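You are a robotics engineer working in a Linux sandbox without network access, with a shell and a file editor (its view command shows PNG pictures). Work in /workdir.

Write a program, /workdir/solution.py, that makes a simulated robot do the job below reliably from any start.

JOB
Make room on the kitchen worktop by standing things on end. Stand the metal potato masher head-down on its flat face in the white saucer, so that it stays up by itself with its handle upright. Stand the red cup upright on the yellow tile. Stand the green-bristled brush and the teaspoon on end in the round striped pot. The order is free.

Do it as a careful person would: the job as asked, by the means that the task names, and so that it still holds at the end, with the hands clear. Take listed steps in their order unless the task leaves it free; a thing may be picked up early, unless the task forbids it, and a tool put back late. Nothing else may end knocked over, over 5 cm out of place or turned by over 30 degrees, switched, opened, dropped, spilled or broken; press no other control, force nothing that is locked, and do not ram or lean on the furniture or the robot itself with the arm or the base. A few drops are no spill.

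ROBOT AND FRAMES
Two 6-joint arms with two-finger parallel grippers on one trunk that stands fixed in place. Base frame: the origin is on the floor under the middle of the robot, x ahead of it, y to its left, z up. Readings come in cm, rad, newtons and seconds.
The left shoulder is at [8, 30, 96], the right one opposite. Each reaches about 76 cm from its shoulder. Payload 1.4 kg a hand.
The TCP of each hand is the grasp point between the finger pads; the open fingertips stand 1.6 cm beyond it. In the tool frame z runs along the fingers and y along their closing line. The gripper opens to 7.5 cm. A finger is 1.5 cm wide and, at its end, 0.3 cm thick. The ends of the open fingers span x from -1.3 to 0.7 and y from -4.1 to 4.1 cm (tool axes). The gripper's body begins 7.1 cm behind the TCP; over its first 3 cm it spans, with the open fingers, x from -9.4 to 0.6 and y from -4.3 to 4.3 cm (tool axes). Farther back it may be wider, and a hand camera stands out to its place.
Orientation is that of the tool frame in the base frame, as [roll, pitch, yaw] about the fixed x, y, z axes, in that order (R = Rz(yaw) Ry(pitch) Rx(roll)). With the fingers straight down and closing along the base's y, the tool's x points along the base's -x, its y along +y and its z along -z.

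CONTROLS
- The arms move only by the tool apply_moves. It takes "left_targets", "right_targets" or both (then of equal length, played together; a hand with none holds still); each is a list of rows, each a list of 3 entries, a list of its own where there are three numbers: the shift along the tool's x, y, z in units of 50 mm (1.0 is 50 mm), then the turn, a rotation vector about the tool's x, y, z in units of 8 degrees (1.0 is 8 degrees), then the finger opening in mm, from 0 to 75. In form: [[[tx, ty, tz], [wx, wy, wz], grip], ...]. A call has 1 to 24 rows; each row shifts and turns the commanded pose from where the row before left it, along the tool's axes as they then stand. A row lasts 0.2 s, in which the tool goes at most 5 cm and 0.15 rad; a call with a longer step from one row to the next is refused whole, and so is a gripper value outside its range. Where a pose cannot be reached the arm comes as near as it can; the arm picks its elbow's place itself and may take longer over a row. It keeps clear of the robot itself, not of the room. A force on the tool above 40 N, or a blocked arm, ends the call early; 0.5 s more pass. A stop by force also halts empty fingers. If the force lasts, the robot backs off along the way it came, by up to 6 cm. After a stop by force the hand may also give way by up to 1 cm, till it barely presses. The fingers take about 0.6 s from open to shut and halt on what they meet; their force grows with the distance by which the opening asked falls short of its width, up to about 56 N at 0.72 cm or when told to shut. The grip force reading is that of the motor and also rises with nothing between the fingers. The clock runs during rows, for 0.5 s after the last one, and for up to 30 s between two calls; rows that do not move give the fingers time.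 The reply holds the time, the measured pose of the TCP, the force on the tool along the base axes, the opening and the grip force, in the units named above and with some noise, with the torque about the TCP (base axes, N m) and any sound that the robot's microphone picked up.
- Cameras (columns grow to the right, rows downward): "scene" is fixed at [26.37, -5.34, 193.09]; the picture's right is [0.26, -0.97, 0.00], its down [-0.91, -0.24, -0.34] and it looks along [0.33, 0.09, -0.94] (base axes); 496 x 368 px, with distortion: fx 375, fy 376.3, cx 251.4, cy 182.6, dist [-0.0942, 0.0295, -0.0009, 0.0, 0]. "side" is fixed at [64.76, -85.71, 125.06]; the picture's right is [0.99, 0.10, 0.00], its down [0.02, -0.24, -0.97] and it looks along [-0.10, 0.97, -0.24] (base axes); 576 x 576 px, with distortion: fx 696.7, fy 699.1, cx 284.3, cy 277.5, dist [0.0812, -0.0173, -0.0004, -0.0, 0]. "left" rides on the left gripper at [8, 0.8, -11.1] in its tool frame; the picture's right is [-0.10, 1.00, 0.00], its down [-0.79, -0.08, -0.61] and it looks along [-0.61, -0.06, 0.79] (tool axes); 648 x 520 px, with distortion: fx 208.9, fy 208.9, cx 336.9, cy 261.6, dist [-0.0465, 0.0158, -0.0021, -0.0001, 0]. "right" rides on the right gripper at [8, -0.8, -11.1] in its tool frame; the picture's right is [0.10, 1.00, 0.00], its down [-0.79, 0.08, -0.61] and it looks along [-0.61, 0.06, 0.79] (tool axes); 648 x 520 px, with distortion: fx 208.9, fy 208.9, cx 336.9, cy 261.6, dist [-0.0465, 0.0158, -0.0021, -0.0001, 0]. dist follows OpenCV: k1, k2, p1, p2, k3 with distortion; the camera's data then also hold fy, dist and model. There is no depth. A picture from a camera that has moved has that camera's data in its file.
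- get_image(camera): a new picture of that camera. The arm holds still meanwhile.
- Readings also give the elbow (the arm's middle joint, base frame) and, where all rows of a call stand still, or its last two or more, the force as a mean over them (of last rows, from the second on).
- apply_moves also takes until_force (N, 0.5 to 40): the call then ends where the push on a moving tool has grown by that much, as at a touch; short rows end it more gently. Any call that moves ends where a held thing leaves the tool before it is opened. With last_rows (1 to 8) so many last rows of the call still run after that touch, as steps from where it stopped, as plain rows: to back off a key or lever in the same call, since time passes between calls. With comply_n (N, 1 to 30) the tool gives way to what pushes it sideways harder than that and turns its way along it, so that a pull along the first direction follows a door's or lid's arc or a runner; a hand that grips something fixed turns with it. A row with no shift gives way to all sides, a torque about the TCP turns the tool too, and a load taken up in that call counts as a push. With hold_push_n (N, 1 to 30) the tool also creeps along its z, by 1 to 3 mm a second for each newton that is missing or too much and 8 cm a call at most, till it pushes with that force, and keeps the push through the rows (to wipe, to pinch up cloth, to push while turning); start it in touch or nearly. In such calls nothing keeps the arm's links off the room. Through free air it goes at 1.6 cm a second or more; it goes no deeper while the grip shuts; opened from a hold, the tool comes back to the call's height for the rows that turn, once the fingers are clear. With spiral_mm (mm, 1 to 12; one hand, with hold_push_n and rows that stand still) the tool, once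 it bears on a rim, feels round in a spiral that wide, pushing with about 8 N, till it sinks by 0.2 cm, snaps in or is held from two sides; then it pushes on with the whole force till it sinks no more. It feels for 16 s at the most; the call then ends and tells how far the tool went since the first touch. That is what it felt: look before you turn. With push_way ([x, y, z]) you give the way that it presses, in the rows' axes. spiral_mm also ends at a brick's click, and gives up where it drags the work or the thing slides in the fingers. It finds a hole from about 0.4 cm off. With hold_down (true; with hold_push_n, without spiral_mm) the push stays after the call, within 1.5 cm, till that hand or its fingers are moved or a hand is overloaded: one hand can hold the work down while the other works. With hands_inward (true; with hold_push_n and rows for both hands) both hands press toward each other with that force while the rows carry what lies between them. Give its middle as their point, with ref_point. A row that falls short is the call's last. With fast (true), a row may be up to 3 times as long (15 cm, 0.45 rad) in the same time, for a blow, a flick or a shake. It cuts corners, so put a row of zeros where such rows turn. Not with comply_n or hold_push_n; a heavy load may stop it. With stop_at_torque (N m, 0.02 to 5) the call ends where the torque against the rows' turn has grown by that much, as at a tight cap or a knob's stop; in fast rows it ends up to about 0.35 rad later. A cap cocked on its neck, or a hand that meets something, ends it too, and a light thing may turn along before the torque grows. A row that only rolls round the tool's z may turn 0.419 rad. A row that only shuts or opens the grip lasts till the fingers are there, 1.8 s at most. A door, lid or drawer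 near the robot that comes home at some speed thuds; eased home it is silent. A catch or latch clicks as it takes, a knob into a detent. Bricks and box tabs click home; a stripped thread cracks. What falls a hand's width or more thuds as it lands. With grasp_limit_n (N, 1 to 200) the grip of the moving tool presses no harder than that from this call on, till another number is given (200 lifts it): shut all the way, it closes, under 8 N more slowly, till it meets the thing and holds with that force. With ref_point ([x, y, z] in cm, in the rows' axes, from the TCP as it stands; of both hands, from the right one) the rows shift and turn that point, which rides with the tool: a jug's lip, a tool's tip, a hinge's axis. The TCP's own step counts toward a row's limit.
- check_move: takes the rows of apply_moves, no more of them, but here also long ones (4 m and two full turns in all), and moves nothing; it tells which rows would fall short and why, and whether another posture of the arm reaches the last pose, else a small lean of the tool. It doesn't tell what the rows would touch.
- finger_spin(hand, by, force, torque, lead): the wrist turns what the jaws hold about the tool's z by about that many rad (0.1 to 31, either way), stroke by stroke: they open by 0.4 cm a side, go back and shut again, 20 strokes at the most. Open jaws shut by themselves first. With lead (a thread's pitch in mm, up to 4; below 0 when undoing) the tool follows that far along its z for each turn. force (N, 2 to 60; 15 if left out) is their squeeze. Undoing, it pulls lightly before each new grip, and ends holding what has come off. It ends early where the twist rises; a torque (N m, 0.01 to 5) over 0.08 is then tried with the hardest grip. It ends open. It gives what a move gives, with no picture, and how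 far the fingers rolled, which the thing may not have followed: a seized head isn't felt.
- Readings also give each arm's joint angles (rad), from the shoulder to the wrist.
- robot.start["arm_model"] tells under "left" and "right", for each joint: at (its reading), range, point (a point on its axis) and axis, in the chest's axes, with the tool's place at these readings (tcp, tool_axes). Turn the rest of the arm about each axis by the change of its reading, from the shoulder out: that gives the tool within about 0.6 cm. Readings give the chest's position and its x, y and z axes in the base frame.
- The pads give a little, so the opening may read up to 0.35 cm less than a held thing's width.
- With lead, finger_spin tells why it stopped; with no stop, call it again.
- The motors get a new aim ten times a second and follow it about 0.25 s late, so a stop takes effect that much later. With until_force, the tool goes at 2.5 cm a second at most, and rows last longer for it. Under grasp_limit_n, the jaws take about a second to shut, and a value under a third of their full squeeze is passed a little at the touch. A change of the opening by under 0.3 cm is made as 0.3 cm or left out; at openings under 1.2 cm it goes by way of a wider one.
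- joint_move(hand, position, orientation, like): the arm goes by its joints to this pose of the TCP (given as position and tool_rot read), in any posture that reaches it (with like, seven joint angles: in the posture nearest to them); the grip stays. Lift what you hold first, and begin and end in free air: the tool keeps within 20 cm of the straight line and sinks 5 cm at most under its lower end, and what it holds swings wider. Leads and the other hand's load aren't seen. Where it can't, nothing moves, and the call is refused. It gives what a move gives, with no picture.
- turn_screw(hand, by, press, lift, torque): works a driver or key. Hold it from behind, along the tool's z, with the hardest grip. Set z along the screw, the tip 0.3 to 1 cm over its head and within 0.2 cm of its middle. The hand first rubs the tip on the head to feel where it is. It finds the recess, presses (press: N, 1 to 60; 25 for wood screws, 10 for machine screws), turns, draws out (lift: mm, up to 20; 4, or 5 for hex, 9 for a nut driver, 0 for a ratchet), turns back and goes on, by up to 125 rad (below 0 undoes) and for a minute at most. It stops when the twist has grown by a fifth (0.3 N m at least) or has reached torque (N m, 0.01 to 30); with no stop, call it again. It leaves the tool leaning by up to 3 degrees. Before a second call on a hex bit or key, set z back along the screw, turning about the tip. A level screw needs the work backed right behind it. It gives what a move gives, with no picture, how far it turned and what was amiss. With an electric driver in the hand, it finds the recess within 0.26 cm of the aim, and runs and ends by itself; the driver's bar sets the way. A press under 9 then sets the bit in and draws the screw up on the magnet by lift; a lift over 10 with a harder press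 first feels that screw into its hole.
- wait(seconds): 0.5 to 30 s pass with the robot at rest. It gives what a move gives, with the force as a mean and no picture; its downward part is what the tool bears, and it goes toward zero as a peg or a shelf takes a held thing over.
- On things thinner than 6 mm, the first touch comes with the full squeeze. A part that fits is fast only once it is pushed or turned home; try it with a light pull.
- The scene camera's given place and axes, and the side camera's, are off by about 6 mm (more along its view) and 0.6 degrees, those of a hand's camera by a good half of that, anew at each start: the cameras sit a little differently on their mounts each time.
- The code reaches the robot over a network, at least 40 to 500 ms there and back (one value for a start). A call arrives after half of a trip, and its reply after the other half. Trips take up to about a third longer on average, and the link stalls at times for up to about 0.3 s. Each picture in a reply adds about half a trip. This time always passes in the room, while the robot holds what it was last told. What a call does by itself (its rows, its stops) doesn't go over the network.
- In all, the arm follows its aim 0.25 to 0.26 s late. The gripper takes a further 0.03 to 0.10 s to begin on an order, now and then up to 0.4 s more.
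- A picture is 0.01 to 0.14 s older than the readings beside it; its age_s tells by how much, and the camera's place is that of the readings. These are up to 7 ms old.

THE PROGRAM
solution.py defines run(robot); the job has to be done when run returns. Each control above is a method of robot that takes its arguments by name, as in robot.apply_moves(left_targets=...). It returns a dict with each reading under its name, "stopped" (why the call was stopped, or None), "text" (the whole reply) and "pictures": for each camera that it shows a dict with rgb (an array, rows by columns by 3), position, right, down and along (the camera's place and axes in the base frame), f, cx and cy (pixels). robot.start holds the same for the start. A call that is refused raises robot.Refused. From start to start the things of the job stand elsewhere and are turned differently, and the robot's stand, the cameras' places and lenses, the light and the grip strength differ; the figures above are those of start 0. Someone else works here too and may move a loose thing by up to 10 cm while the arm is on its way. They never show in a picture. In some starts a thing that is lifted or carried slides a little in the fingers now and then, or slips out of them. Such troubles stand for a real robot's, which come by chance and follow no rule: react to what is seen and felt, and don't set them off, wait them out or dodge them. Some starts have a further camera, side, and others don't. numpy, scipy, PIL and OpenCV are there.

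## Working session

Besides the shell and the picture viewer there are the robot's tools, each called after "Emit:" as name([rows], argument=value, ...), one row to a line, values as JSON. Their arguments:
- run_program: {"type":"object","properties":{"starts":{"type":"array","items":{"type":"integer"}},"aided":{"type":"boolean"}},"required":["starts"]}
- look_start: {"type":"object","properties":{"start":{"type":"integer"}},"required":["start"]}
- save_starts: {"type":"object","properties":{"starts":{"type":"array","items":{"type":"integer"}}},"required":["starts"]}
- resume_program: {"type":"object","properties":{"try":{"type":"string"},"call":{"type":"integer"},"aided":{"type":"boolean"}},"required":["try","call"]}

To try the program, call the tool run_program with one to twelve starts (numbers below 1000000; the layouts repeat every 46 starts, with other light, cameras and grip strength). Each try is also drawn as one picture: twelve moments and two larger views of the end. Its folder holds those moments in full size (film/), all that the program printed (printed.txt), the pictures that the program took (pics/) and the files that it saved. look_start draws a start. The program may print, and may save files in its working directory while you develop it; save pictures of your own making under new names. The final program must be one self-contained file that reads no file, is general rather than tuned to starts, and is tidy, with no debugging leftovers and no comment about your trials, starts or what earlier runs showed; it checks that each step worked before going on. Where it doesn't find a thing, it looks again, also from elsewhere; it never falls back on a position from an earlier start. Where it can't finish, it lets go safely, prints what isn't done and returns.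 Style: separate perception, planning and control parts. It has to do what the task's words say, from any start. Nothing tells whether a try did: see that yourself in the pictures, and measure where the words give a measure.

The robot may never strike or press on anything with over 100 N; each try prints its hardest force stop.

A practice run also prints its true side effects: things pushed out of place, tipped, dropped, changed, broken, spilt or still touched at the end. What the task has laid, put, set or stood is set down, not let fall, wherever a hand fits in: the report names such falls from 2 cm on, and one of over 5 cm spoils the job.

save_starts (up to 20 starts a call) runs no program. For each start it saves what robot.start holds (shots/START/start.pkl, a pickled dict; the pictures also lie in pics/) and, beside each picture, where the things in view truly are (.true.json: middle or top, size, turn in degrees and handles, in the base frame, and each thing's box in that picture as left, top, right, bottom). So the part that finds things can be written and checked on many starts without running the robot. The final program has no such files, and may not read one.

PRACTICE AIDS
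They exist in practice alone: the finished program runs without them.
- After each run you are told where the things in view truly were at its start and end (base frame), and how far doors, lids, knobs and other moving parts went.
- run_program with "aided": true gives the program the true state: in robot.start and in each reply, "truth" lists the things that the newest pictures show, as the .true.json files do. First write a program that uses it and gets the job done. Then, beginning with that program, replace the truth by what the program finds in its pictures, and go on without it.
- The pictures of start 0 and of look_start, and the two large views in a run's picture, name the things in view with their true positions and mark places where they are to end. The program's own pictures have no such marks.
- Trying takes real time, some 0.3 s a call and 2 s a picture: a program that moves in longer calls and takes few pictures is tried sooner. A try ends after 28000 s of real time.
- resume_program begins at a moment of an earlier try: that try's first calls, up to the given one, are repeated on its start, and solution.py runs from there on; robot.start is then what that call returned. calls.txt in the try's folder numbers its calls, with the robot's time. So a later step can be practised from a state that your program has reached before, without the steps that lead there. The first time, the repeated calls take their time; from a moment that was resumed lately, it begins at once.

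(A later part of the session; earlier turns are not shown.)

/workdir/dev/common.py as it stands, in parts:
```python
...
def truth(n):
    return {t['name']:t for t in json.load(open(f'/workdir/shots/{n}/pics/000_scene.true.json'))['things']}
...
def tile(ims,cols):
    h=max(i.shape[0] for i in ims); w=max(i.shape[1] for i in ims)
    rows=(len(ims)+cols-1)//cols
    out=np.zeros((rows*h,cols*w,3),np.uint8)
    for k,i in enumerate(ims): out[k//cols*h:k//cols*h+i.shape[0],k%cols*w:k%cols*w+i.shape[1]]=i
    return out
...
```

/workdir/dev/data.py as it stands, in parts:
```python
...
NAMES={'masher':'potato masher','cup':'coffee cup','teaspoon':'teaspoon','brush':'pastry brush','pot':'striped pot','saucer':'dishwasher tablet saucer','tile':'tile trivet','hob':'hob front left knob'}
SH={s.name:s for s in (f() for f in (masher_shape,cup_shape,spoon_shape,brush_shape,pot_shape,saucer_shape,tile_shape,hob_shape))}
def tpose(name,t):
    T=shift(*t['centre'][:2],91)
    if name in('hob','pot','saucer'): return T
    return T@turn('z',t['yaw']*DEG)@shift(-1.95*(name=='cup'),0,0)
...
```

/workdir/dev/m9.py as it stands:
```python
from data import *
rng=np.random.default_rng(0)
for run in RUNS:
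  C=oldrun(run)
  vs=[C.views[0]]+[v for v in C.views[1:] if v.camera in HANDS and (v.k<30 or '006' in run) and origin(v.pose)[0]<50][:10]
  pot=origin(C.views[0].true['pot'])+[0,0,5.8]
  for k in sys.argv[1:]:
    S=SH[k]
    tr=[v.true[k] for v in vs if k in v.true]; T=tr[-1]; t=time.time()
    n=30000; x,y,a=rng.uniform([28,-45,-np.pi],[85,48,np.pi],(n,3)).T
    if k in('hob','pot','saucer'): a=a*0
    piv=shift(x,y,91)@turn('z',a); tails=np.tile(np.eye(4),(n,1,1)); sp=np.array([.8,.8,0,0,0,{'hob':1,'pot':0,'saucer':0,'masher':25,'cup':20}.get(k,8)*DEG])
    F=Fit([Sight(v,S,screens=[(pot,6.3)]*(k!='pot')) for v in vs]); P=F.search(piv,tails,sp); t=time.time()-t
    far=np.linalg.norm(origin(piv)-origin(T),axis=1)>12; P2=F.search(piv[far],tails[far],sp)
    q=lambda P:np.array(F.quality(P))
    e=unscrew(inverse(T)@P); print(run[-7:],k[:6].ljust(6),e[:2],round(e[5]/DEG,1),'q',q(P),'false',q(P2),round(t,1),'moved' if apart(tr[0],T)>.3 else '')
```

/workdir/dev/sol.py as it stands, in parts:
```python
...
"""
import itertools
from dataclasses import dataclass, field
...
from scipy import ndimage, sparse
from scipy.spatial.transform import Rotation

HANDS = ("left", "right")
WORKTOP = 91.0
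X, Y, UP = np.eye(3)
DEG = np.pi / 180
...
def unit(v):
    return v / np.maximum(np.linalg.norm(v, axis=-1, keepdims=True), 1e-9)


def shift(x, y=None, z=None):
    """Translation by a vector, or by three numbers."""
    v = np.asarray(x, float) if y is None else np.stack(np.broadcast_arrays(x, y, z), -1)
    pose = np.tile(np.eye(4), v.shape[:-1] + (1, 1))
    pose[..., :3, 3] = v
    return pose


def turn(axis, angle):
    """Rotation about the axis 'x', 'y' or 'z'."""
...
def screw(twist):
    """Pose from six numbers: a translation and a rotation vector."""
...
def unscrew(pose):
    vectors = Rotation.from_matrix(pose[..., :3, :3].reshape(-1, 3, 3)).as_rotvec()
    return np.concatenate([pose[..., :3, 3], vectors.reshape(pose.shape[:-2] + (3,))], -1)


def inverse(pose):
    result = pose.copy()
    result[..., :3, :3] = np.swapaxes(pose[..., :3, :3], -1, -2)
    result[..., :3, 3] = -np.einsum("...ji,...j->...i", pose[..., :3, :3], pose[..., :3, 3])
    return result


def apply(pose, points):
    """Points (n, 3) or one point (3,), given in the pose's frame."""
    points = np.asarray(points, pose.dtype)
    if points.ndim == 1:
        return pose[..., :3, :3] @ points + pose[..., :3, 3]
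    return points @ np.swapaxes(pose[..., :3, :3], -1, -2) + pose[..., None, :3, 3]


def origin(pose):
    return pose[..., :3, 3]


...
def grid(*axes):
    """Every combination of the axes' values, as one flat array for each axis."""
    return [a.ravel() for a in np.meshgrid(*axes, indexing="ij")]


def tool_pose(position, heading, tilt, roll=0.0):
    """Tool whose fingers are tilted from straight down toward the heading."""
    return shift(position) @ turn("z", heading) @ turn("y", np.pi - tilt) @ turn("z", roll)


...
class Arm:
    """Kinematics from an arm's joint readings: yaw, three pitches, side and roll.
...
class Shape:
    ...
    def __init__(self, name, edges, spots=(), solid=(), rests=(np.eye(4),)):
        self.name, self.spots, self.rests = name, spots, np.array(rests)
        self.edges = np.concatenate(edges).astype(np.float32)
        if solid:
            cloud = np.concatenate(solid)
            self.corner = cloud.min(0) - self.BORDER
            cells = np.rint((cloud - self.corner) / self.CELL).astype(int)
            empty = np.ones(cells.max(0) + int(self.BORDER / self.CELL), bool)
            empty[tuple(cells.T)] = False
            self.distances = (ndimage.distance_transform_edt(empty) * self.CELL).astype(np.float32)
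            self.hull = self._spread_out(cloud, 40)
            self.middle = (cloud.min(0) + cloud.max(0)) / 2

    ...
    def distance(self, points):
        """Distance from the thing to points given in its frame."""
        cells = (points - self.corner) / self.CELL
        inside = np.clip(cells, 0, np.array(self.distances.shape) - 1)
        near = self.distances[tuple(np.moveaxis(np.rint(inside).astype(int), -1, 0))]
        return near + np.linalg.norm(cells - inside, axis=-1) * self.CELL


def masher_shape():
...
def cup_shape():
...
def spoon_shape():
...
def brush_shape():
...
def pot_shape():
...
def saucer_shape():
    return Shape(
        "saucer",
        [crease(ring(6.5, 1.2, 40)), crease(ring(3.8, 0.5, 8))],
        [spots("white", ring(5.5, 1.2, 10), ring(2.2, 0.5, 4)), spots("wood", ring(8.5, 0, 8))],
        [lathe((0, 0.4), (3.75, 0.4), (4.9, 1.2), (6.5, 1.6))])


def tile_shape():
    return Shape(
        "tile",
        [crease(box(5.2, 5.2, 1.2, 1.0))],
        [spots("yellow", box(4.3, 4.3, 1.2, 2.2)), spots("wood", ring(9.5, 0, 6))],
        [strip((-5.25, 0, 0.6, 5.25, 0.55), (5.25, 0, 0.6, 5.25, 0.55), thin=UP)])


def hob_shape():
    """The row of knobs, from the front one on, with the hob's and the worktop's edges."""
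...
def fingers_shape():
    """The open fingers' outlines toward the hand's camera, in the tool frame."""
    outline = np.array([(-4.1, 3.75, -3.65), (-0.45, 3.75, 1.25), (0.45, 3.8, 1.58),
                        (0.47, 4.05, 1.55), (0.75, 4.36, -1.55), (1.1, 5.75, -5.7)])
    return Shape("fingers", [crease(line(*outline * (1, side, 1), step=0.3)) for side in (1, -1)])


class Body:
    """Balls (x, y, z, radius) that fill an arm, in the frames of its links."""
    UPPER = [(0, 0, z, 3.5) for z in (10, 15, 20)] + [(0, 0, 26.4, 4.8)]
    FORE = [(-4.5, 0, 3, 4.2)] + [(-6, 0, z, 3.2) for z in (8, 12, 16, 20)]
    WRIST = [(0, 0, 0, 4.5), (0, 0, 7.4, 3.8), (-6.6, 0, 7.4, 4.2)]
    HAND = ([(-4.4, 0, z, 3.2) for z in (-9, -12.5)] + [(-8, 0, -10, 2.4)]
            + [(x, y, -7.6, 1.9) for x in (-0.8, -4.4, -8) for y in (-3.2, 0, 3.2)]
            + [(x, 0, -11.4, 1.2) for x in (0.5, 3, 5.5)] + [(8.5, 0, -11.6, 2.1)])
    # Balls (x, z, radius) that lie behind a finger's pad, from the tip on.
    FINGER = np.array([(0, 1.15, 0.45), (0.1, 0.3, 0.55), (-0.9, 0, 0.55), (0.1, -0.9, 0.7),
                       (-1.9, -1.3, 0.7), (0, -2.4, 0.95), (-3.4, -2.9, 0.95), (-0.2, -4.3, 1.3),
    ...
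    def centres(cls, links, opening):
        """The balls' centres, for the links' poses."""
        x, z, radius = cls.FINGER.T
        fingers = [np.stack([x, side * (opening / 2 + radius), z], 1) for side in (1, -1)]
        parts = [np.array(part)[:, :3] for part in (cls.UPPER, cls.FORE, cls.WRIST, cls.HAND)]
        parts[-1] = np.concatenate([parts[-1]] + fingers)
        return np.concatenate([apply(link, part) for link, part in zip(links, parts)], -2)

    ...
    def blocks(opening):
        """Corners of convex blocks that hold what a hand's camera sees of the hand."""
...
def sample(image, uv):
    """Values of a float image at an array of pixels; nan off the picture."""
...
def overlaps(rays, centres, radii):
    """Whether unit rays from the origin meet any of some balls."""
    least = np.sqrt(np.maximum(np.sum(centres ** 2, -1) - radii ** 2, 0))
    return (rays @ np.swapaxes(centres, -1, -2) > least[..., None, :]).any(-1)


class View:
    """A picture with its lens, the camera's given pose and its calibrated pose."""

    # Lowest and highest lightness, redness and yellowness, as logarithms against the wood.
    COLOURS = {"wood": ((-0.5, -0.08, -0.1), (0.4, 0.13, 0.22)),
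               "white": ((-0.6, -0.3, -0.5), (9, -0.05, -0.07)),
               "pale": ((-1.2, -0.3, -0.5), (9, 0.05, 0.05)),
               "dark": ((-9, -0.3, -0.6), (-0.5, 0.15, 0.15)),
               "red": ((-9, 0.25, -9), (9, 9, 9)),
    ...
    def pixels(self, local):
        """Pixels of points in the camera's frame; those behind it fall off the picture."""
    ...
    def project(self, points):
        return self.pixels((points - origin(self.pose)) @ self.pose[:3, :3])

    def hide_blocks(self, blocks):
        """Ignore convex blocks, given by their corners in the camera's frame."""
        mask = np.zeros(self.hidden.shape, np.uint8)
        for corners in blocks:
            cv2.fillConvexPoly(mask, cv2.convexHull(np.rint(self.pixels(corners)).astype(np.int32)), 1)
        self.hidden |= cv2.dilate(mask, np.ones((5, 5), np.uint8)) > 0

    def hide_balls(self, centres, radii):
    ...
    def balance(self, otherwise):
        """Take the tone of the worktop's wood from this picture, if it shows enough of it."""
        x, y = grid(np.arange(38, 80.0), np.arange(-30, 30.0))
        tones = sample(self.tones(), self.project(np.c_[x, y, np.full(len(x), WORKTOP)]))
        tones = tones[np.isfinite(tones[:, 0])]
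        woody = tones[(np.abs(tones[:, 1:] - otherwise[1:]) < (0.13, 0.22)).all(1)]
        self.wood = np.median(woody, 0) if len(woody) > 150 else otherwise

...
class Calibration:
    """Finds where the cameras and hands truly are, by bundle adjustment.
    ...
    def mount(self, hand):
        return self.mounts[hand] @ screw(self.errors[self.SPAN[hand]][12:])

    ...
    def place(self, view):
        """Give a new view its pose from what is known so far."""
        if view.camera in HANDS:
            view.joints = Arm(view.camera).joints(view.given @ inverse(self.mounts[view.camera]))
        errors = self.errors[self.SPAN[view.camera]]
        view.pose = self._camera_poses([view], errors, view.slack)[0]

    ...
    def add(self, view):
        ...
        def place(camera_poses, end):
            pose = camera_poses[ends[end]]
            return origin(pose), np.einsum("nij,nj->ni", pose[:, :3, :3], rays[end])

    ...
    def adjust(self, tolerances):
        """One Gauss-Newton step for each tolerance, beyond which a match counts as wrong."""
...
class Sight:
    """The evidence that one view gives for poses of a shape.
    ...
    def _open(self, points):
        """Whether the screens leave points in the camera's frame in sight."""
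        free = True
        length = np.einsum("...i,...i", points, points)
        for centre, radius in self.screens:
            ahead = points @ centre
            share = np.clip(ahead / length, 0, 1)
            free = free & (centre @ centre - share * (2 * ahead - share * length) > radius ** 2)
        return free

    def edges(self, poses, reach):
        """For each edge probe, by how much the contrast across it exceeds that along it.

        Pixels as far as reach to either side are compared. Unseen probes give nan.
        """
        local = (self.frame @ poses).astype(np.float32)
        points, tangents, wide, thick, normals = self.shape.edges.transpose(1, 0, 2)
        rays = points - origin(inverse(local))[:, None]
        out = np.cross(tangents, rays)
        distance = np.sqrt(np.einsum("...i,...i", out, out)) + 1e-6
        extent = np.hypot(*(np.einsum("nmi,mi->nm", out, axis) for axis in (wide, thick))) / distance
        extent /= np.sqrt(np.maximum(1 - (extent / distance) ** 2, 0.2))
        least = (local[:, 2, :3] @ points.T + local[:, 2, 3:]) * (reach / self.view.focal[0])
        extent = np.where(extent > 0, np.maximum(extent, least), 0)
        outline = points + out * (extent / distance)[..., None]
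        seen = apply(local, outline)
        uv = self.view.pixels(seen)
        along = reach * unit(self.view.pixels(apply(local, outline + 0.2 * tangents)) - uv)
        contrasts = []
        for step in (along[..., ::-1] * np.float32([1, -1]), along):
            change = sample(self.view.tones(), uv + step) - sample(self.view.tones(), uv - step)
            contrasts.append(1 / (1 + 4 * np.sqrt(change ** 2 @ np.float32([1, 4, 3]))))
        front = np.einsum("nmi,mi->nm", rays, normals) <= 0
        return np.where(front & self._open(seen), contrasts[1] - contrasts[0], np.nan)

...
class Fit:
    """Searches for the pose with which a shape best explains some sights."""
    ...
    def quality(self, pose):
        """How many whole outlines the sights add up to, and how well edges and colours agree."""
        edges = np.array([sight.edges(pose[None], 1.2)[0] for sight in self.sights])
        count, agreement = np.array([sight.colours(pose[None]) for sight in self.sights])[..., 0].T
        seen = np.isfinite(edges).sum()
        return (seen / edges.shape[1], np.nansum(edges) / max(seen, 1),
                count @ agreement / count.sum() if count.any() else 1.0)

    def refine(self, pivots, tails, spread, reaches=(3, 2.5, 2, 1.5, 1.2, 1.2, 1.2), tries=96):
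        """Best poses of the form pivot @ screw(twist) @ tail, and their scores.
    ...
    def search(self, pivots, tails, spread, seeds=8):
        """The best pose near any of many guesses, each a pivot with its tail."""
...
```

View /workdir/view/z.png

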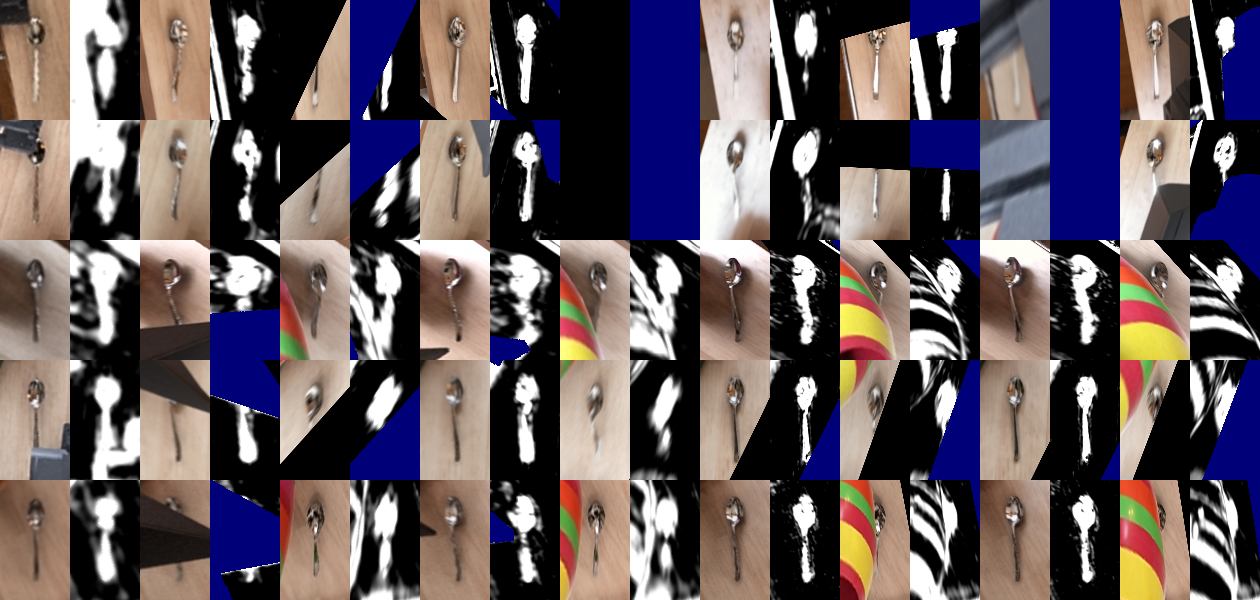

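```bash
cd /workdir
cat > src/p6_world.py <<'E'
# ======================================================================
# Perception: what is where
# ======================================================================

@dataclass(eq=False)
class Thing:
    """A shape with what is believed of it.

    pose is where it was last seen, and views are the pictures taken since it last moved.
    While a hand holds it, grasp is its pose in that hand's tool frame.
    """
    shape: Shape
    play: float = 0.0
    pose: np.ndarray = None
    lost: bool = True
    stowed: bool = False
    views: list = field(default_factory=list)
    hand: str = None
    grasp: np.ndarray = None

    @property
    def name(self):
        return self.shape.name

    def points(self, pose=None):
        return apply(self.pose if pose is None else pose, self.shape.hull)


class World:
    """Keeps track of the things. play is the turn that a coarse search may be off by."""

    AREA = ((28, -48), (85, 48))
    # Where things can lie, from the hob's front knob: up to its edge, the sink and the tins.
    BARE = ((-15, -74), (33, -4))
    GUESSES = 40000
    TILE_TOP, SAUCER_FLOOR, POT_FLOOR, POT_RIM = 1.2, 0.45, 0.6, 11.9

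    def __init__(self):
        self.hob = Thing(hob_shape(), 1 * DEG)
        self.pot = Thing(pot_shape())
        self.saucer = Thing(saucer_shape())
        self.tile = Thing(tile_shape(), 8 * DEG)
        self.masher = Thing(masher_shape(), 20 * DEG)
        self.cup = Thing(cup_shape(), 25 * DEG)
        self.brush = Thing(brush_shape(), 8 * DEG)
        self.spoon = Thing(spoon_shape(), 8 * DEG)
        self.loose = [self.pot, self.saucer, self.tile, self.masher, self.cup, self.brush, self.spoon]
        self.random = np.random.default_rng(0)

    def standing(self):
        return [thing for thing in self.loose if thing.pose is not None and not thing.hand]

    def screens(self, *seen):
        """Balls that stand for the bulky things, other than those that are to be seen."""
        return [(apply(thing.pose, thing.shape.middle * UP), radius)
                for thing, radius in ((self.pot, 6.3), (self.cup, 3.7))
                if not (thing.lost or thing.hand or thing in seen)]

    def _fit(self, thing, views):
        return Fit([Sight(view, thing.shape, screens=self.screens(thing)) for view in views])

    @staticmethod
    def _telling(thing, views, pose, count):
        """The views that show most of a thing, sharpest first."""
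        points = thing.shape.edges[:, 0]

        def worth(view):
            uv = view.project(apply(pose, points))
            shown = np.mean(sample(np.float32(~view.hidden), uv) > 0.5)
            return shown * view.focal[0] / np.linalg.norm(origin(view.pose) - origin(pose))

        rated = sorted(((worth(view), view) for view in views), key=lambda pair: -pair[0])
        return [view for value, view in rated[:count] if value > 1.2]

    def _settled(self, thing, views):
        """The believed pose, moved a little along the worktop to fit the views."""
        pivot = shift(origin(thing.pose))
        spread = np.array([0.2, 0.2, 0, 0, 0, thing.play / 5])
        return self._fit(thing, views).refine(pivot[None], (inverse(pivot) @ thing.pose)[None],
                                              spread, (2, 1.5, 1.2, 1.2, 1.2), 64)[0][0]

    def _support(self, places):
        """Height of what a cup or a masher would stand on at some places."""
        height = np.full(len(places), WORKTOP)
        for base, radius, top in ((self.tile, 5, self.TILE_TOP), (self.saucer, 3, self.SAUCER_FLOOR)):
            if base.pose is not None:
                height += top * (np.linalg.norm(places - base.pose[:2, 3], axis=1) < radius)
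        return height

    def _guesses(self, thing):
        """Pivots and resting poses, spread over the places where a thing can be."""
        on_bare = thing is not self.hob and not self.hob.lost
        low, high = np.array(self.BARE) + self.hob.pose[:2, 3] if on_bare else self.AREA
        places = self.random.uniform(low, high, (self.GUESSES, 2))
        turned = thing.play > 2 * DEG
        upright = thing in (self.cup, self.masher)
        heights = self._support(places) if upright else WORKTOP
        pivots = shift(*places.T, heights) @ turn("z", turned * self.random.uniform(-4, 4, len(places)))
        rests = thing.shape.rests if thing.pose is not None else thing.shape.rests[:1]
        tails = rests[self.random.integers(len(rests), size=len(places))]
        if thing is self.spoon:
            points = apply(pivots @ tails, np.array([(-5, 0, 0.2), (0, 0, 1), (4.7, 0, 1)]))
            free = np.ones(len(places), bool)
            for other in set(self.standing()) - {thing}:
                gaps = other.shape.distance(apply(inverse(other.pose), points))
                free &= np.median(gaps, 1) > 1.2
            pivots, tails = pivots[free], tails[free]
        return pivots, tails

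    def _search(self, thing):
        fit = self._fit(thing, thing.views[-12:])
        pose = fit.search(*self._guesses(thing), np.array([0.7, 0.7, 0, 0, 0, thing.play]))
        views = self._telling(thing, thing.views, pose, 5)
        if views:
            seen, edges, colours = self._fit(thing, views).quality(pose)
            note("search", thing.name, pose, seen, edges, colours)
            if seen > 0.5 and edges > 0.17 and colours > 0.6 and edges + colours / 2 > 0.6:
                thing.pose, thing.lost = pose, False

    def _follow(self, thing, fresh):
        """Check that a thing is still where it was, and refine that; else mark it lost."""
        views = self._telling(thing, fresh, thing.pose, 4)
        if not views:
            return
        pose = self._settled(thing, views)
        seen, edges, colours = self._fit(thing, views).quality(pose)
        note("follow", thing.name, pose, seen, edges, colours)
        if seen < 0.3:
            return
        if edges + colours / 2 < 0.45:
            thing.lost, thing.views = True, []
            return
        if np.abs(thing.points(pose) - thing.points()).max() > 1 if thing.shape.solid else False:
            thing.pose, thing.views = pose, []
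        thing.views += views
        thing.pose = self._settled(thing, self._telling(thing, thing.views, thing.pose, 5) or views)

    def update(self, fresh):
        for thing in [self.hob] + self.loose:
            if thing.hand or thing.stowed:
                continue
            if not thing.lost:
                self._follow(thing, fresh)
            if thing.lost:
                thing.views += fresh
                self._search(thing)

    def follow_grasp(self, thing, views, tool):
        """Measure how a held thing sits in the hand; false if it isn't seen there."""
        fit = Fit([Sight(view, thing.shape, tool, self.screens(thing), False) for view in views])
        slides = self.random.normal(size=(1500, 6)) * [1.0, 0, 0.7, 0, 10 * DEG, 0]
        slides[:300] /= 5
        grasp = fit.search(screw(slides), np.tile(thing.grasp, (len(slides), 1, 1)),
                           np.r_[0.3, 0.15, 0.3, np.array([1.5, 2, 1.5]) * DEG], seeds=4)
        seen, edges, colours = fit.quality(grasp)
        note("grasp", thing.name, tool @ grasp, seen, edges, colours, unscrew(grasp @ inverse(thing.grasp)))
        if seen > 0.3 and edges > 0.15 and colours > 0.45:
            thing.grasp = grasp
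            return True
        return False


class Eyes:
    """Takes pictures, calibrates with them and tells the world."""

    def __init__(self, robot, motion):
        self.robot, self.motion = robot, motion
        self.world = World()
        self.lenses = {hand: View(hand, robot.start["pictures"][hand]) for hand in HANDS}
        self.calibration = Calibration({hand: inverse(motion.aim[hand]) @ self.lenses[hand].given
                                        for hand in HANDS})
        for hand in HANDS:
            self._hide_hand(self.lenses[hand])
        self.woods = {camera: [np.float32([5.15, 0.15, 0.2])] for camera in HANDS + ("scene",)}

    def balls(self, hand):
        links = self.calibration.arms[hand].links(self.motion.joints[hand])
        return Body.centres(links, self.motion.width[hand])

    def tool(self, hand):
        return self.calibration.arms[hand].tool(self.motion.joints[hand])

    def _hide_hand(self, view):
        camera = inverse(self.calibration.mount(view.camera))
        view.hide_blocks(apply(camera, block) for block in Body.blocks(self.motion.width[view.camera]))

    def picture(self, camera):
        """A new view; a hand's is taken again if its arm had not come to rest."""
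        for _ in range(3):
            reply = self.robot.get_image(camera=camera)
            view = View(camera, reply["pictures"][camera])
            self.calibration.place(view)
            if camera not in HANDS or self.motion.rests_at(camera, view.joints):
                break
        for hand in HANDS:
            part = Body.LINKS if hand == camera else slice(None)
            view.hide_balls(self.balls(hand)[part], Body.RADII[part] + 0.3)
        if camera in HANDS:
            self._hide_hand(view)
        view.balance(np.median(self.woods[camera], 0))
        self.woods[camera].append(view.wood)
        self.calibration.add(view)
        note("picture", camera, view, reply.get("truth"))
        return view

    def calibrate(self):
        """The first calibration, from a varied set of pictures taken with open hands."""
        fingers = fingers_shape()
        tip = 1.6 * UP
        for hand in HANDS:
            view = copy.copy(self.lenses[hand])
            shots = [other.rgb for other in self.calibration.views if other.camera == hand]
            view.rgb = np.mean(shots, 0).astype(np.uint8)
            view.pose, view.hidden, view.maps = self.calibration.mounts[hand], 0 * view.hidden > 0, {}
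            fit = Fit([Sight(view, fingers)])
            spread = np.r_[np.full(3, 0.3), np.zeros(3)]
            starts = np.tile(np.eye(4), (4, 1, 1))
            poses, scores = fit.refine(starts, starts, spread, (5, 4, 3, 2, 1.5, 1.2, 1.2))
            pose = poses[scores.argmax()]
            note("fingers", hand, pose, *fit.quality(pose))
            if fit.quality(pose)[1] > 0.2:
                self.calibration.fingertips[hand] = tip, apply(inverse(view.pose) @ pose, tip)
        self.calibration.adjust([0.05, 0.03, 0.02, 0.01, 0.006, 0.004, 0.003, 0.003, 0.003])
        self.world.update(self.calibration.views[1:])

    def look(self, *cameras):
        for view in self.calibration.views:
            view.maps.clear()
        fresh = [self.picture(camera) for camera in cameras]
        if len(self.calibration.matches):
            self.calibration.adjust([0.008, 0.004, 0.003])
        self.world.update(fresh)
        return fresh


E
cat > src/p7_plan.py <<'E'
# ======================================================================
# Planning: free space, routes and viewpoints
# ======================================================================

class Space:
    """Where one arm can go, as things stand."""

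    FAR = 1e3
    # Boxes around the fixed kitchen, from the hob's front knob: the worktop, the hob, its
    # knobs and grates, what stands along the wall, the boiler, the tap and the side counter.
    KITCHEN = np.array([((-14.7, -FAR, -FAR), (FAR, FAR, 0)), ((-7.3, -5.3, -FAR), (FAR, FAR, 0.8)),
                        ((-1.8, -1.8, -FAR), (FAR, 1.8, 3.6)), ((-5, 7, -FAR), (FAR, FAR, 6)),
                        ((30, -FAR, -FAR), (FAR, FAR, FAR)), ((8, -FAR, 43), (FAR, FAR, FAR)),
                        ((16, -FAR, -FAR), (FAR, -86, FAR)), ((-FAR, -FAR, -FAR), (FAR, -101, FAR))])
    TRUNK = np.array([((-FAR, -FAR, -FAR), (12, FAR, 99))])
    UNSEEN = np.array([((28, -FAR, -FAR), (FAR, FAR, 104)), ((48, -FAR, -FAR), (FAR, FAR, FAR)),
                       ((-FAR, -FAR, -FAR), (FAR, -62, FAR))])
    PADDING = np.where(np.arange(len(Body.RADII)) < len(Body.RADII) + Body.FINGERS.start, 0.8, 0)
    BERTH, STEP = 3.0, 1.5

    def __init__(self, eyes, hand, other_balls=None):
        world = eyes.world
        self.eyes, self.hand, self.arm = eyes, hand, eyes.calibration.arms[hand]
        self.things = world.standing()
        self.load = next((thing for thing in world.loose if thing.hand == hand), None)
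        self.other = eyes.balls(opposite(hand)) if other_balls is None else other_balls
        boxes = [self.TRUNK]
        if world.hob.pose is not None:
            boxes.append(self.KITCHEN + origin(world.hob.pose))
        if any(thing.pose is None for thing in (world.hob, world.masher, world.pot)):
            boxes.append(self.UNSEEN)
        self.boxes = np.concatenate(boxes)
        self.random = np.random.default_rng(0)

    def room(self, points, ignore=()):
        """Distance from points to the nearest obstacle, the other arm included."""
        gaps = np.full(points.shape[:-1], self.FAR)
        for low, high in self.boxes:
            gaps = np.minimum(gaps, np.maximum(low - points, points - high).max(-1))
        for thing in self.things:
            near = np.linalg.norm(points - apply(thing.pose, thing.shape.middle), axis=-1) < 24
            if thing not in ignore and near.any():
                local = apply(inverse(thing.pose), points[near])
                gaps[near] = np.minimum(gaps[near], thing.shape.distance(local))
        radii = np.resize(Body.RADII, len(self.other)) + 2
        low, high = self.other.min(0) - 14, self.other.max(0) + 14
        near = ((points > low) & (points < high)).all(-1)
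        if near.any():
            gaps[near] = np.minimum(gaps[near], (cdist(points[near], self.other) - radii).min(1))
        return gaps

    def clearance(self, q, opening, load=None, ignore=()):
        """Least gap around the arm, and around the points of a load in its tool frame."""
        links = self.arm.links(np.nan_to_num(q))
        gaps = self.room(Body.centres(links, opening), ignore) - Body.RADII - self.PADDING
        if load is not None:
            gaps = np.concatenate([gaps, self.room(apply(links[-1], load), ignore)], -1)
        return np.where(self.arm.leeway(q) > -0.02, gaps.min(-1), -self.FAR)

    def _margin(self, corners, opening, load):
        """By how much a path keeps its berth, which may narrow toward its two ends."""
        path = subdivide(corners, lambda q: Body.centres(self.arm.links(q), opening), self.STEP)
        gaps = self.clearance(path, opening, load)
        steps = np.arange(len(path))
        wanted = np.minimum(gaps[0] + 0.1 * steps, gaps[-1] + 0.1 * steps[::-1]) - 0.3
        return np.min(gaps - np.minimum(wanted, self.BERTH))

    def route(self, start, goal, opening):
        """Corners of a free path in joint space, or None."""
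        load = None if self.load is None else apply(self.load.grasp, self.load.shape.hull)
        if self._margin([start, goal], opening, load) >= 0:
            return [start, goal]
        shares = self.random.uniform(0, 1, (1500, 1))
        scales = self.random.uniform(0.1, 0.8, (1500, 1))
        stops = start + shares * (goal - start) + scales * self.random.normal(size=(1500, 6))
        stops = stops[self.arm.leeway(stops) > 0.05]
        stops = stops[self.clearance(stops, opening, load) > self.BERTH]
        weights = np.array([2, 2, 1.5, 1, 1, 0.5])
        out, on = (np.linalg.norm((stops - end) * weights, axis=1) for end in (start, goal))
        from_start, to_goal = [], []
        for n in np.argsort(out + on)[:150]:
            stop = stops[n]
            first, second = (self._margin([end, stop], opening, load) >= 0 for end in (start, goal))
            if first and second:
                return [start, stop, goal]
            from_start += [stop] * int(first)
            to_goal += [stop] * int(second)
        for a, b in itertools.product(from_start[:8], to_goal[:8]):
            if self._margin([a, b], opening, load) >= 0:
                return [start, a, b, goal]
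        return None

    def viewpoints(self, points, direction, screens, unlike=()):
        """Postures whose camera sees the points, best first.

        Good ones are close, lie in the direction from the points and differ from those in unlike.
        """
        q = self.random.uniform([-1.1, -0.8, 0.5, -1.4, -1.2, -1.8], [1.1, 1.7, 2.7, 1.4, 1.2, 1.8],
                                (60000, 6))
        tools = self.arm.tool(q)
        ahead = (tools[:, 0, 3] > 24) & (np.abs(tools[:, 2, 3] - 113) < 17) & (tools[:, 2, 2] < 0.3)
        q, cameras = q[ahead], tools[ahead] @ self.eyes.calibration.mount(self.hand)
        lens = self.eyes.lenses[self.hand]
        clear = cv2.erode(np.float32(~lens.hidden), np.ones((25, 25)), borderValue=0)
        shown = sample(clear, lens.pixels(apply(inverse(cameras), points))) > 0.5
        q, cameras, shown = (a[shown.mean(1) > 0.6] for a in (q, cameras, shown))
        eye = origin(cameras)[:, None]
        rays = unit(points - eye)
        own = Body.centres(self.arm.links(q), 7.5)[:, Body.LINKS]
        shown &= ~overlaps(rays, own - eye, Body.RADII[Body.LINKS] + 0.5)
        shown &= ~overlaps(rays, self.other - eye, np.resize(Body.RADII, len(self.other)) + 0.3)
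        for centre, radius in screens:
            shown &= in_sight(points - eye, (centre - eye), radius)
        toward = eye[:, 0] - points.mean(0)
        cost = np.maximum(np.linalg.norm(toward, axis=1), 20) * (2 - unit(toward) @ unit(direction))
        cost += 120 * (1 - shown.mean(1)) + 2 * np.abs(q - self.eyes.motion.joints[self.hand]).max(1)
        for earlier in unlike:
            cost += 40 * np.exp(-np.sum((q - earlier) ** 2, 1) / 1.5)
        q = q[np.argsort(cost)[:3000]]
        return q[self.clearance(q, 7.5) > self.BERTH]


# ======================================================================
# Planning: grasps and placements
# ======================================================================

@dataclass
class Hold:
    """Ways to grip a thing: tool poses in its frame, its width there, and their costs."""
    tools: np.ndarray
    width: np.ndarray
    cost: np.ndarray

    def __getitem__(self, index):
        return Hold(self.tools[index], self.width[index], self.cost[index])


def pinches(thing, places, closings, depth):
    """Holds from all round each closing direction, at places (x, y, z, width, cost).

    The place comes to lie depth beyond the TCP, or as much more as the worktop demands.
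    """
    places, closings = np.array(places, float), np.array(closings, float)
    p, c, angle = grid(range(len(places)), range(len(closings)), np.arange(0, 360, 5) * DEG)
    across = turn("z", np.arctan2(-closings[c, 0], closings[c, 1])) @ turn("x", closings[c, 2])
    tools = thing.pose @ shift(places[p, :3]) @ across @ turn("y", angle)
    down = -tools[:, 2, 2]
    lower_tip = np.abs(tools[:, 2, 1]) * places[p, 3] / 2
    tip_z, tip_radius = Body.FINGER[0, 1:]
    missing = WORKTOP + tip_radius + lower_tip - tools[:, 2, 3]
    depths = np.maximum(depth, tip_z + missing / np.maximum(down, 0.1))
    tools = inverse(thing.pose) @ tools @ shift(0, 0, -depths)
    hold = Hold(tools, places[p, 3], places[p, 4] + 8 * np.abs(closings[c, 2]))
    return hold[(depths < 1.5) & (down > -0.1)]


def holds(world, thing):
    """All ways to grip a thing as it lies or stands now."""
    sideways = [(0, side, slant * DEG) for side in (1, -1) for slant in (0, -8, 8, -16, 16)]
    if thing is world.cup:
        around = [(np.cos(a), np.sin(a), 0) for a in np.arange(0, 360, 10) * DEG]
        return pinches(thing, [(0, 0, 3.8, 6.3, 0), (0, 0, 4.5, 6.3, 0.2), (0, 0, 5.1, 6.4, 0.8)],
                       around, 0.2)
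    if thing is world.masher:
        closing = np.argmin(np.abs(thing.pose[2, :2]) + (0.3, 0))
        places = [(0, 0, z, (1.6, 0.4)[closing], abs(z - 17) / 8) for z in np.arange(11, 23.1, 1.5)]
        return pinches(thing, places, [np.eye(3)[closing] * side for side in (1, -1)], 0)
    if thing is world.brush:
        return pinches(thing, [(x, 0, 0.55, 1.9 + 0.1 * max(x, 0), 0) for x in range(-8, 4)]
                       + [(5, 0, 0.55, 3.4, 0.5)], sideways, 0)
    return pinches(thing, [(-5.5, 0, 0.18, 0.75, 0.8), (-4.7, 0, 0.27, 0.75, 0.3),
                           (-4, 0, 0.35, 0.7, 0), (-3.2, 0, 0.5, 0.65, 0), (-2.4, 0, 0.63, 0.6, 0),
                           (0, 0, 1.0, 0.45, 0.5), (4.8, 0, 1.0, 2.9, 2)], sideways, 0)


@dataclass
class Berth:
    """Where a thing is to stand.

    stances are its upright poses, with costs. Each of the variants is an offset and a lean
    along the hand's heading, a height to let go at, and a cost. It comes in from rise above.
    """
    centre: np.ndarray
    stances: list
    variants: np.ndarray
    rise: float
    base: Thing = None


def berth(world, thing):
    """Where the job wants a thing."""
    if thing is world.masher:
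        return Berth(origin(world.saucer.pose) + world.SAUCER_FLOOR * UP, [(np.eye(4), 0)],
                     np.zeros((1, 4)), 3.0, world.saucer)
    if thing is world.cup:
        offset, lean = grid((0, -1, -1.8), np.array([0, -6, -12]) * DEG)
        return Berth(origin(world.tile.pose) + world.TILE_TOP * UP, [(np.eye(4), 0)],
                     np.c_[offset, lean, 0 * lean, offset ** 2 + 15 * np.abs(lean)], 3.0, world.tile)
    ends = {world.spoon: (0, 1), world.brush: (1.5, 0)}[thing]
    stances = [(turn("y", side * 90 * DEG), cost) for side, cost in zip((1, -1), ends)]
    aside, tilt = (0.7, 6 * DEG) if thing is world.spoon else (-0.7, 0)
    offset, lean, height = grid((-1.2, -0.7, 0, 0.7), np.array([-6, 0, 6]) * DEG, (0, 0.7, 1.3))
    cost = np.abs(offset - aside) + 5 * np.abs(lean - tilt) + 1.5 * height
    return Berth(origin(world.pot.pose) + world.POT_FLOOR * UP, stances,
                 np.c_[offset, lean, height, cost], world.POT_RIM + 1.5, world.pot)


def strain(arm, q):
    """A cost that grows toward the joints' ends, and is infinite beyond them."""
    leeway = arm.leeway(q)
    return np.where(leeway > 0.02, 1.5 * np.clip(1 - leeway / 0.3, 0, 1) ** 2, np.inf)


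def crowding(gap, least):
    """A cost that grows as a gap narrows, and is infinite below the least."""
    return np.where(gap >= least, 2 * np.clip(1 - (gap - least) / 1.2, 0, 1) ** 2, np.inf)


def spread_for(width):
    """The opening with which the fingers pass over a width."""
    return np.minimum(width + 2.0, 7.5)


APPROACH, LIFT, RETREAT = 7.0, 3.0, 6.0


def reachable(space, thing, hold):
    """The holds that an arm can approach and lift from, with that in their costs."""
    tools = thing.pose @ hold.tools
    poses = [tools @ shift(0, 0, -back) for back in (0, 2.5, APPROACH)] + [shift(LIFT * UP) @ tools]
    q = space.arm.joints(np.stack(poses, 1))
    cost = hold.cost + strain(space.arm, q).max(1)
    for width in np.unique(hold.width):
        some = np.flatnonzero((hold.width == width) & np.isfinite(cost))
        opening = spread_for(width)
        if len(some):
            # Judged a little higher, since the fingertips may touch the worktop.
            raised = space.arm.joints(shift(0.9 * UP) @ tools[some])
            balls = Body.centres(space.arm.links(q[some, :2]), opening)
            to_thing = thing.shape.distance(apply(inverse(thing.pose), balls)) - Body.RADII
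            cost[some] += crowding(space.clearance(raised, opening, ignore=[thing]), 0.3)
            cost[some] += crowding(space.clearance(q[some, 0], opening, ignore=[thing]), -0.6) / 10
            cost[some] += crowding((to_thing - space.PADDING).min((1, 2)), 0.1) / 2
            cost[some] += crowding(space.clearance(q[some, 2], 7.5), 1.0) / 2
    return Hold(hold.tools, hold.width, cost)[np.argsort(cost)[:np.isfinite(cost).sum()]]


def placements(thing, place, hold):
    """Tool poses that set a thing in its berth: the holds' numbers, the poses and the costs."""
    numbers, tools, costs = [], [], []
    heading, variant = grid(np.arange(-100, 101, 8) * DEG, range(len(place.variants)))
    offset, lean, height, cost = place.variants[variant].T
    for stance, stance_cost in place.stances:
        points = apply(stance, thing.shape.hull)
        foot = points[points[:, 2] < points[:, 2].min() + 0.5]
        stance = shift(-np.r_[(foot.min(0) + foot.max(0))[:2] / 2, points[:, 2].min()]) @ stance
        held = stance @ hold.tools
        forward = held[:, :3, 2] * (1, 1, 0) - 0.01 * held[:, :3, 0]
        facing_ahead = turn("z", -np.arctan2(forward[:, 1], forward[:, 0]))
        raised = np.abs(np.sin(lean)) * np.ptp(foot[:, :2], axis=0).min() / 2
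        spot = (shift(place.centre) @ turn("z", heading) @ shift(offset, 0, height + raised)
                @ turn("y", lean))
        fitting = np.flatnonzero(held[:, 2, 2] < 0.2)
        tools.append((spot @ (facing_ahead @ held)[fitting, None]).reshape(-1, 4, 4))
        numbers.append(np.repeat(fitting, len(spot)))
        costs.append((hold.cost[fitting, None] + cost + stance_cost).ravel())
    return np.concatenate(numbers), np.concatenate(tools), np.concatenate(costs)


def best_placement(space, thing, place, hold, near=None):
    """The cheapest of the placements that an arm can do: cost, hold and tool pose; or None."""
    numbers, tools, cost = placements(thing, place, hold)
    q = space.arm.joints(tools)
    cost = cost + strain(space.arm, q) + 0.3 * np.nan_to_num(np.abs(q[:, 4:])).sum(1)
    if near is not None:
        cost += 2 * np.nan_to_num(np.abs(q - near)).max(1)
    order = np.argsort(cost)[:np.isfinite(cost).sum()]
    best = None
    for some in np.array_split(order, len(order) // 150 + 1)[:40]:
        if not len(some) or best and cost[some[0]] > best[0]:
            break
        down = tools[some]
        rises = np.linspace(0, place.rise, int(place.rise // 3) + 1)
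        path = shift(rises[:, None] * UP) @ down[:, None]
        q = space.arm.joints(np.concatenate([path, (down @ shift(0, 0, -RETREAT))[:, None]], 1))
        opening = spread_for(hold.width[numbers[some]].max())
        total = cost[some] + strain(space.arm, q).max(1)
        total += crowding(space.clearance(q, opening, ignore=[thing]).min(1), 0.3)
        points = apply(path @ inverse(hold.tools[numbers[some], None]), thing.shape.hull)
        points[..., 2] = np.maximum(points[..., 2], place.centre[2] + 1.5)
        total += crowding(space.room(points, ignore=[thing]).min((1, 2)), 0.2)
        n = total.argmin()
        if np.isfinite(total[n]) and (best is None or total[n] < best[0]):
            best = total[n], hold[numbers[some[n], None]], down[n]
    return best


E
python - <<'E'
p='/workdir/src/p0_header.py'; s=open(p).read()
s=s.replace("import itertools","import copy\nimport itertools").replace("from scipy.spatial.transform","from scipy.spatial.distance import cdist\nfrom scipy.spatial.transform")
open(p,'w').write(s)
p='/workdir/src/p1_geometry.py'; s=open(p).read()
s=s.replace('''def tool_pose(''','''def subdivide(corners, marks, step):
    """Postures along a path, so dense that the marks on the arm move about a step at a time."""
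    path = [np.array(corners[:1])]
    for a, b in zip(corners[:-1], corners[1:]):
        moves = np.diff(marks(np.linspace(a, b, 5)), axis=0)
        count = int(4 * np.linalg.norm(moves, axis=-1).max() / step) + 1
        path.append(np.linspace(a, b, count + 1)[1:])
    return np.concatenate(path)


def opposite(hand):
    return HANDS[1 - HANDS.index(hand)]


def tool_pose(''')
open(p,'w').write(s)
p='/workdir/src/p3_views.py'; s=open(p).read()
s=s.replace('''class View:''','''def in_sight(points, centre, radius):
    """Whether a ball leaves points in sight from the origin."""
    length = np.einsum("...i,...i", points, points)
    ahead = np.einsum("...i,...i", points, centre)
    share = np.clip(ahead / length, 0, 1)
    return np.sum(centre ** 2, -1) - share * (2 * ahead - share * length) > radius ** 2


class View:''')
open(p,'w').write(s)
p='/workdir/src/p5_fit.py'; s=open(p).read()
i=s.index("        free = True"); j=s.index("    def edges(")
s=s[:i]+"        return np.all([in_sight(points, *screen) for screen in self.screens], 0)\n\n"+s[j:]
open(p,'w').write(s)
p='/workdir/src/p2_shapes.py'; s=open(p).read()
s=s.replace("self.name, self.spots, self.rests = name, spots, np.array(rests)","self.name, self.spots, self.rests, self.solid = name, spots, np.array(rests), bool(solid)").replace("for z in (10, 15, 20)]","for z in (15, 20)]")
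open(p,'w').write(s)
E
cat > dev/plantest.py <<'E'
from data import *
import sol
sol.note=lambda *a:None
MOUNTS={'left':screw([8.04,0.79,-11.09,-0.4965,-0.5473,1.6014]),'right':screw([8.04,-0.78,-11.11,-0.5336,-0.4838,1.4153])}
PARK={h:Arm(h).joints(tool_pose([30,s*47,113],s*35*DEG,45*DEG)) for h,s in(('left',1),('right',-1))}
class M:
    joints=dict(PARK); width={h:7.5 for h in HANDS}
W=World()
def setup(n):
    e=Eyes.__new__(Eyes); e.world=W; e.motion=M; e.calibration=Calibration(MOUNTS); t=truth(n)
    for th in [W.hob]+W.loose:
        th.pose=tpose(th.name,t[NAMES[th.name]]) if NAMES[th.name] in t else None; th.lost=False; th.hand=None
    return e
if __name__=='__main__':
  for n in range(int(sys.argv[1]),46,int(sys.argv[2])):
    e=setup(n); out=f'{n:2d}'; t0=time.time()
    for th in (W.masher,W.cup,W.spoon,W.brush):
        if th.pose is None or berth.__call__ is None or W.tile.pose is None and th is W.cup: out+=' | unknown'; continue
        res=[]; cnt=[]
        for h in HANDS:
            sp=Space(e,h); H=reachable(sp,th,holds(W,th)); cnt.append(len(H.cost))
            b=best_placement(sp,th,berth(W,th),H[:150]) if len(H.cost) else None
            if b: res.append((b[0],h,b[1],b[2]))
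        if not res: out+=f' | {th.name[:3]} NONE {cnt}'.ljust(30); th.pose=None; continue
        c,h,H,down=min(res,key=lambda r:r[0]); g=th.pose@H.tools[0]; p=origin(H.tools[0]@shift(0,0,1))
        th.pose=down@inverse(H.tools[0])
        out+=f' | {th.name[:3]} {h[0]} {c:4.1f} t{np.arccos(-g[2,2])/DEG:3.0f}>{np.arccos(-down[2,2])/DEG:3.0f} @{p[2] if th in(W.masher,W.cup) else p[0]:4.1f}{"^" if down[2,0]>0 else " "}'
    print(out,round(time.time()-t0),flush=True)
E
cd dev; bash build.sh; export OMP_NUM_THREADS=1 OPENBLAS_NUM_THREADS=1; (python plantest.py 0 2 > a.txt & python plantest.py 1 2 > b.txt; wait); sort -n a.txt b.txt
```

```text
 0 | mas NONE [0, 12]            | cup NONE [0, 0]             | tea NONE [0, 0]             | bru NONE [0, 0]             1
 1 | mas NONE [12, 0]            | cup NONE [0, 0]             | tea NONE [0, 0]             | bru NONE [0, 0]             1
 2 | mas NONE [7, 2]             | cup NONE [0, 0]             | tea NONE [0, 0]             | bru NONE [0, 0]             1
 3 | mas NONE [7, 2]             | cup NONE [0, 0]             | tea NONE [0, 0]             | bru NONE [0, 0]             1
 4 | mas NONE [2, 8]             | cup NONE [0, 0]             | tea NONE [0, 0]             | bru NONE [0, 0]             1
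 5 | mas NONE [7, 2]             | cup NONE [0, 0]             | tea NONE [0, 0]             | bru NONE [0, 0]             1
 6 | mas NONE [7, 2]             | cup NONE [0, 0]             | tea NONE [0, 0]             | bru NONE [0, 0]             1
 7 | mas NONE [2, 8]             | cup NONE [0, 0]             | tea NONE [0, 0]             | bru NONE [0, 0]             1
 8 | mas NONE [7, 2]             | cup NONE [0, 0]             | tea NONE [0, 0]             | bru NONE [0, 0]             1
 9 | mas NONE [7, 2]             | cup NONE [0, 0]             | tea NONE [0, 0]             | bru NONE [0, 0]             1
10 | mas NONE [7, 2]             | cup NONE [0, 0]             | tea NONE [0, 0]             | bru NONE [0, 0]             1
11 | mas NONE [7, 2]             | cup NONE [0, 0]             | tea NONE [0, 0]             | bru NONE [0, 0]             1
12 | mas NONE [8, 14]            | cup NONE [0, 0]             | tea NONE [0, 0]             | bru NONE [0, 0]             1
13 | mas NONE [7, 2]             | cup NONE [0, 0]             | tea NONE [0, 0]             | bru NONE [0, 0]             1
14 | mas NONE [7, 2]             | cup NONE [0, 0]             | tea NONE [0, 0]             | bru NONE [0, 0]             1
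15 | mas NONE [17, 2]            | cup NONE [0, 0]             | tea NONE [0, 0]             | bru NONE [0, 0]             1
16 | mas NONE [8, 14]            | cup NONE [0, 0]             | tea NONE [0, 0]             | bru NONE [0, 0]             1
17 | mas NONE [7, 2]             | cup NONE [0, 0]             | tea NONE [0, 0]             | bru NONE [0, 0]             1
18 | mas NONE [7, 2]             | cup NONE [0, 0]             | tea NONE [0, 0]             | bru NONE [0, 0]             1
19 | mas NONE [7, 2]             | cup NONE [0, 0]             | tea NONE [0, 0]             | bru NONE [0, 0]             1
20 | mas NONE [8, 14]            | cup NONE [0, 0]             | tea NONE [0, 0]             | bru NONE [0, 0]             1
21 | mas NONE [8, 14]            | cup NONE [0, 0]             | tea NONE [0, 0]             | bru NONE [0, 0]             1
22 | mas NONE [7, 2]             | cup NONE [0, 0]             | tea NONE [0, 0]             | bru NONE [0, 0]             1
23 | mas NONE [7, 2]             | cup NONE [0, 0]             | tea NONE [0, 0]             | bru NONE [0, 0]             1
24 | mas NONE [12, 0]            | cup NONE [0, 0]             | tea NONE [0, 0]             | bru NONE [0, 0]             1
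25 | mas NONE [12, 0]            | cup NONE [0, 0]             | tea NONE [0, 0]             | bru NONE [0, 0]             1
26 | mas NONE [17, 2]            | cup NONE [0, 0]             | tea NONE [0, 0]             | bru NONE [0, 0]             1
27 | mas NONE [17, 2]            | cup NONE [0, 0]             | tea NONE [0, 0]             | bru NONE [0, 0]             1
28 | mas NONE [2, 8]             | cup NONE [0, 0]             | tea NONE [0, 0]             | bru NONE [0, 0]             1
29 | mas NONE [7, 2]             | cup NONE [0, 0]             | tea NONE [0, 0]             | bru NONE [0, 0]             1
30 | mas NONE [7, 2]             | cup NONE [0, 0]             | tea NONE [0, 0]             | bru NONE [0, 0]             1
31 | mas NONE [7, 2]             | cup NONE [0, 0]             | tea NONE [0, 0]             | bru NONE [0, 0]             1
32 | mas NONE [17, 2]            | cup NONE [0, 0]             | tea NONE [0, 0]             | bru NONE [0, 0]             1
33 | mas NONE [7, 2]             | cup NONE [0, 0]             | tea NONE [0, 0]             | bru NONE [0, 0]             1
34 | mas NONE [8, 14]            | cup NONE [0, 0]             | tea NONE [0, 0]             | bru NONE [0, 0]             1
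35 | mas NONE [8, 14]            | cup NONE [0, 0]             | tea NONE [0, 0]             | bru NONE [0, 0]             1
36 | mas NONE [7, 2]             | cup NONE [0, 0]             | tea NONE [0, 0]             | bru NONE [0, 0]             1
37 | mas NONE [8, 14]            | cup NONE [0, 0]             | tea NONE [0, 0]             | bru NONE [0, 0]             1
38 | mas NONE [0, 12]            | cup NONE [0, 0]             | tea NONE [0, 0]             | bru NONE [0, 0]             1
39 | mas NONE [7, 2]             | cup NONE [0, 0]             | tea NONE [0, 0]             | bru NONE [0, 0]             1
40 | mas NONE [8, 14]            | cup NONE [0, 0]             | tea NONE [0, 0]             | bru NONE [0, 0]             1
41 | mas NONE [7, 2]             | cup NONE [0, 0]             | tea NONE [0, 0]             | bru NONE [0, 0]             1
42 | mas NONE [7, 2]             | cup NONE [0, 0]             | tea NONE [0, 0]             | bru NONE [0, 0]             1
43 | mas NONE [7, 2]             | cup NONE [0, 0]             | tea NONE [0, 0]             | bru NONE [0, 0]             1
44 | mas NONE [0, 12]            | cup NONE [0, 0]             | tea NONE [0, 0]             | bru NONE [0, 0]             1
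45 | mas NONE [7, 2]             | cup NONE [0, 0]             | tea NONE [0, 0]             | bru NONE [0, 0]             1
```

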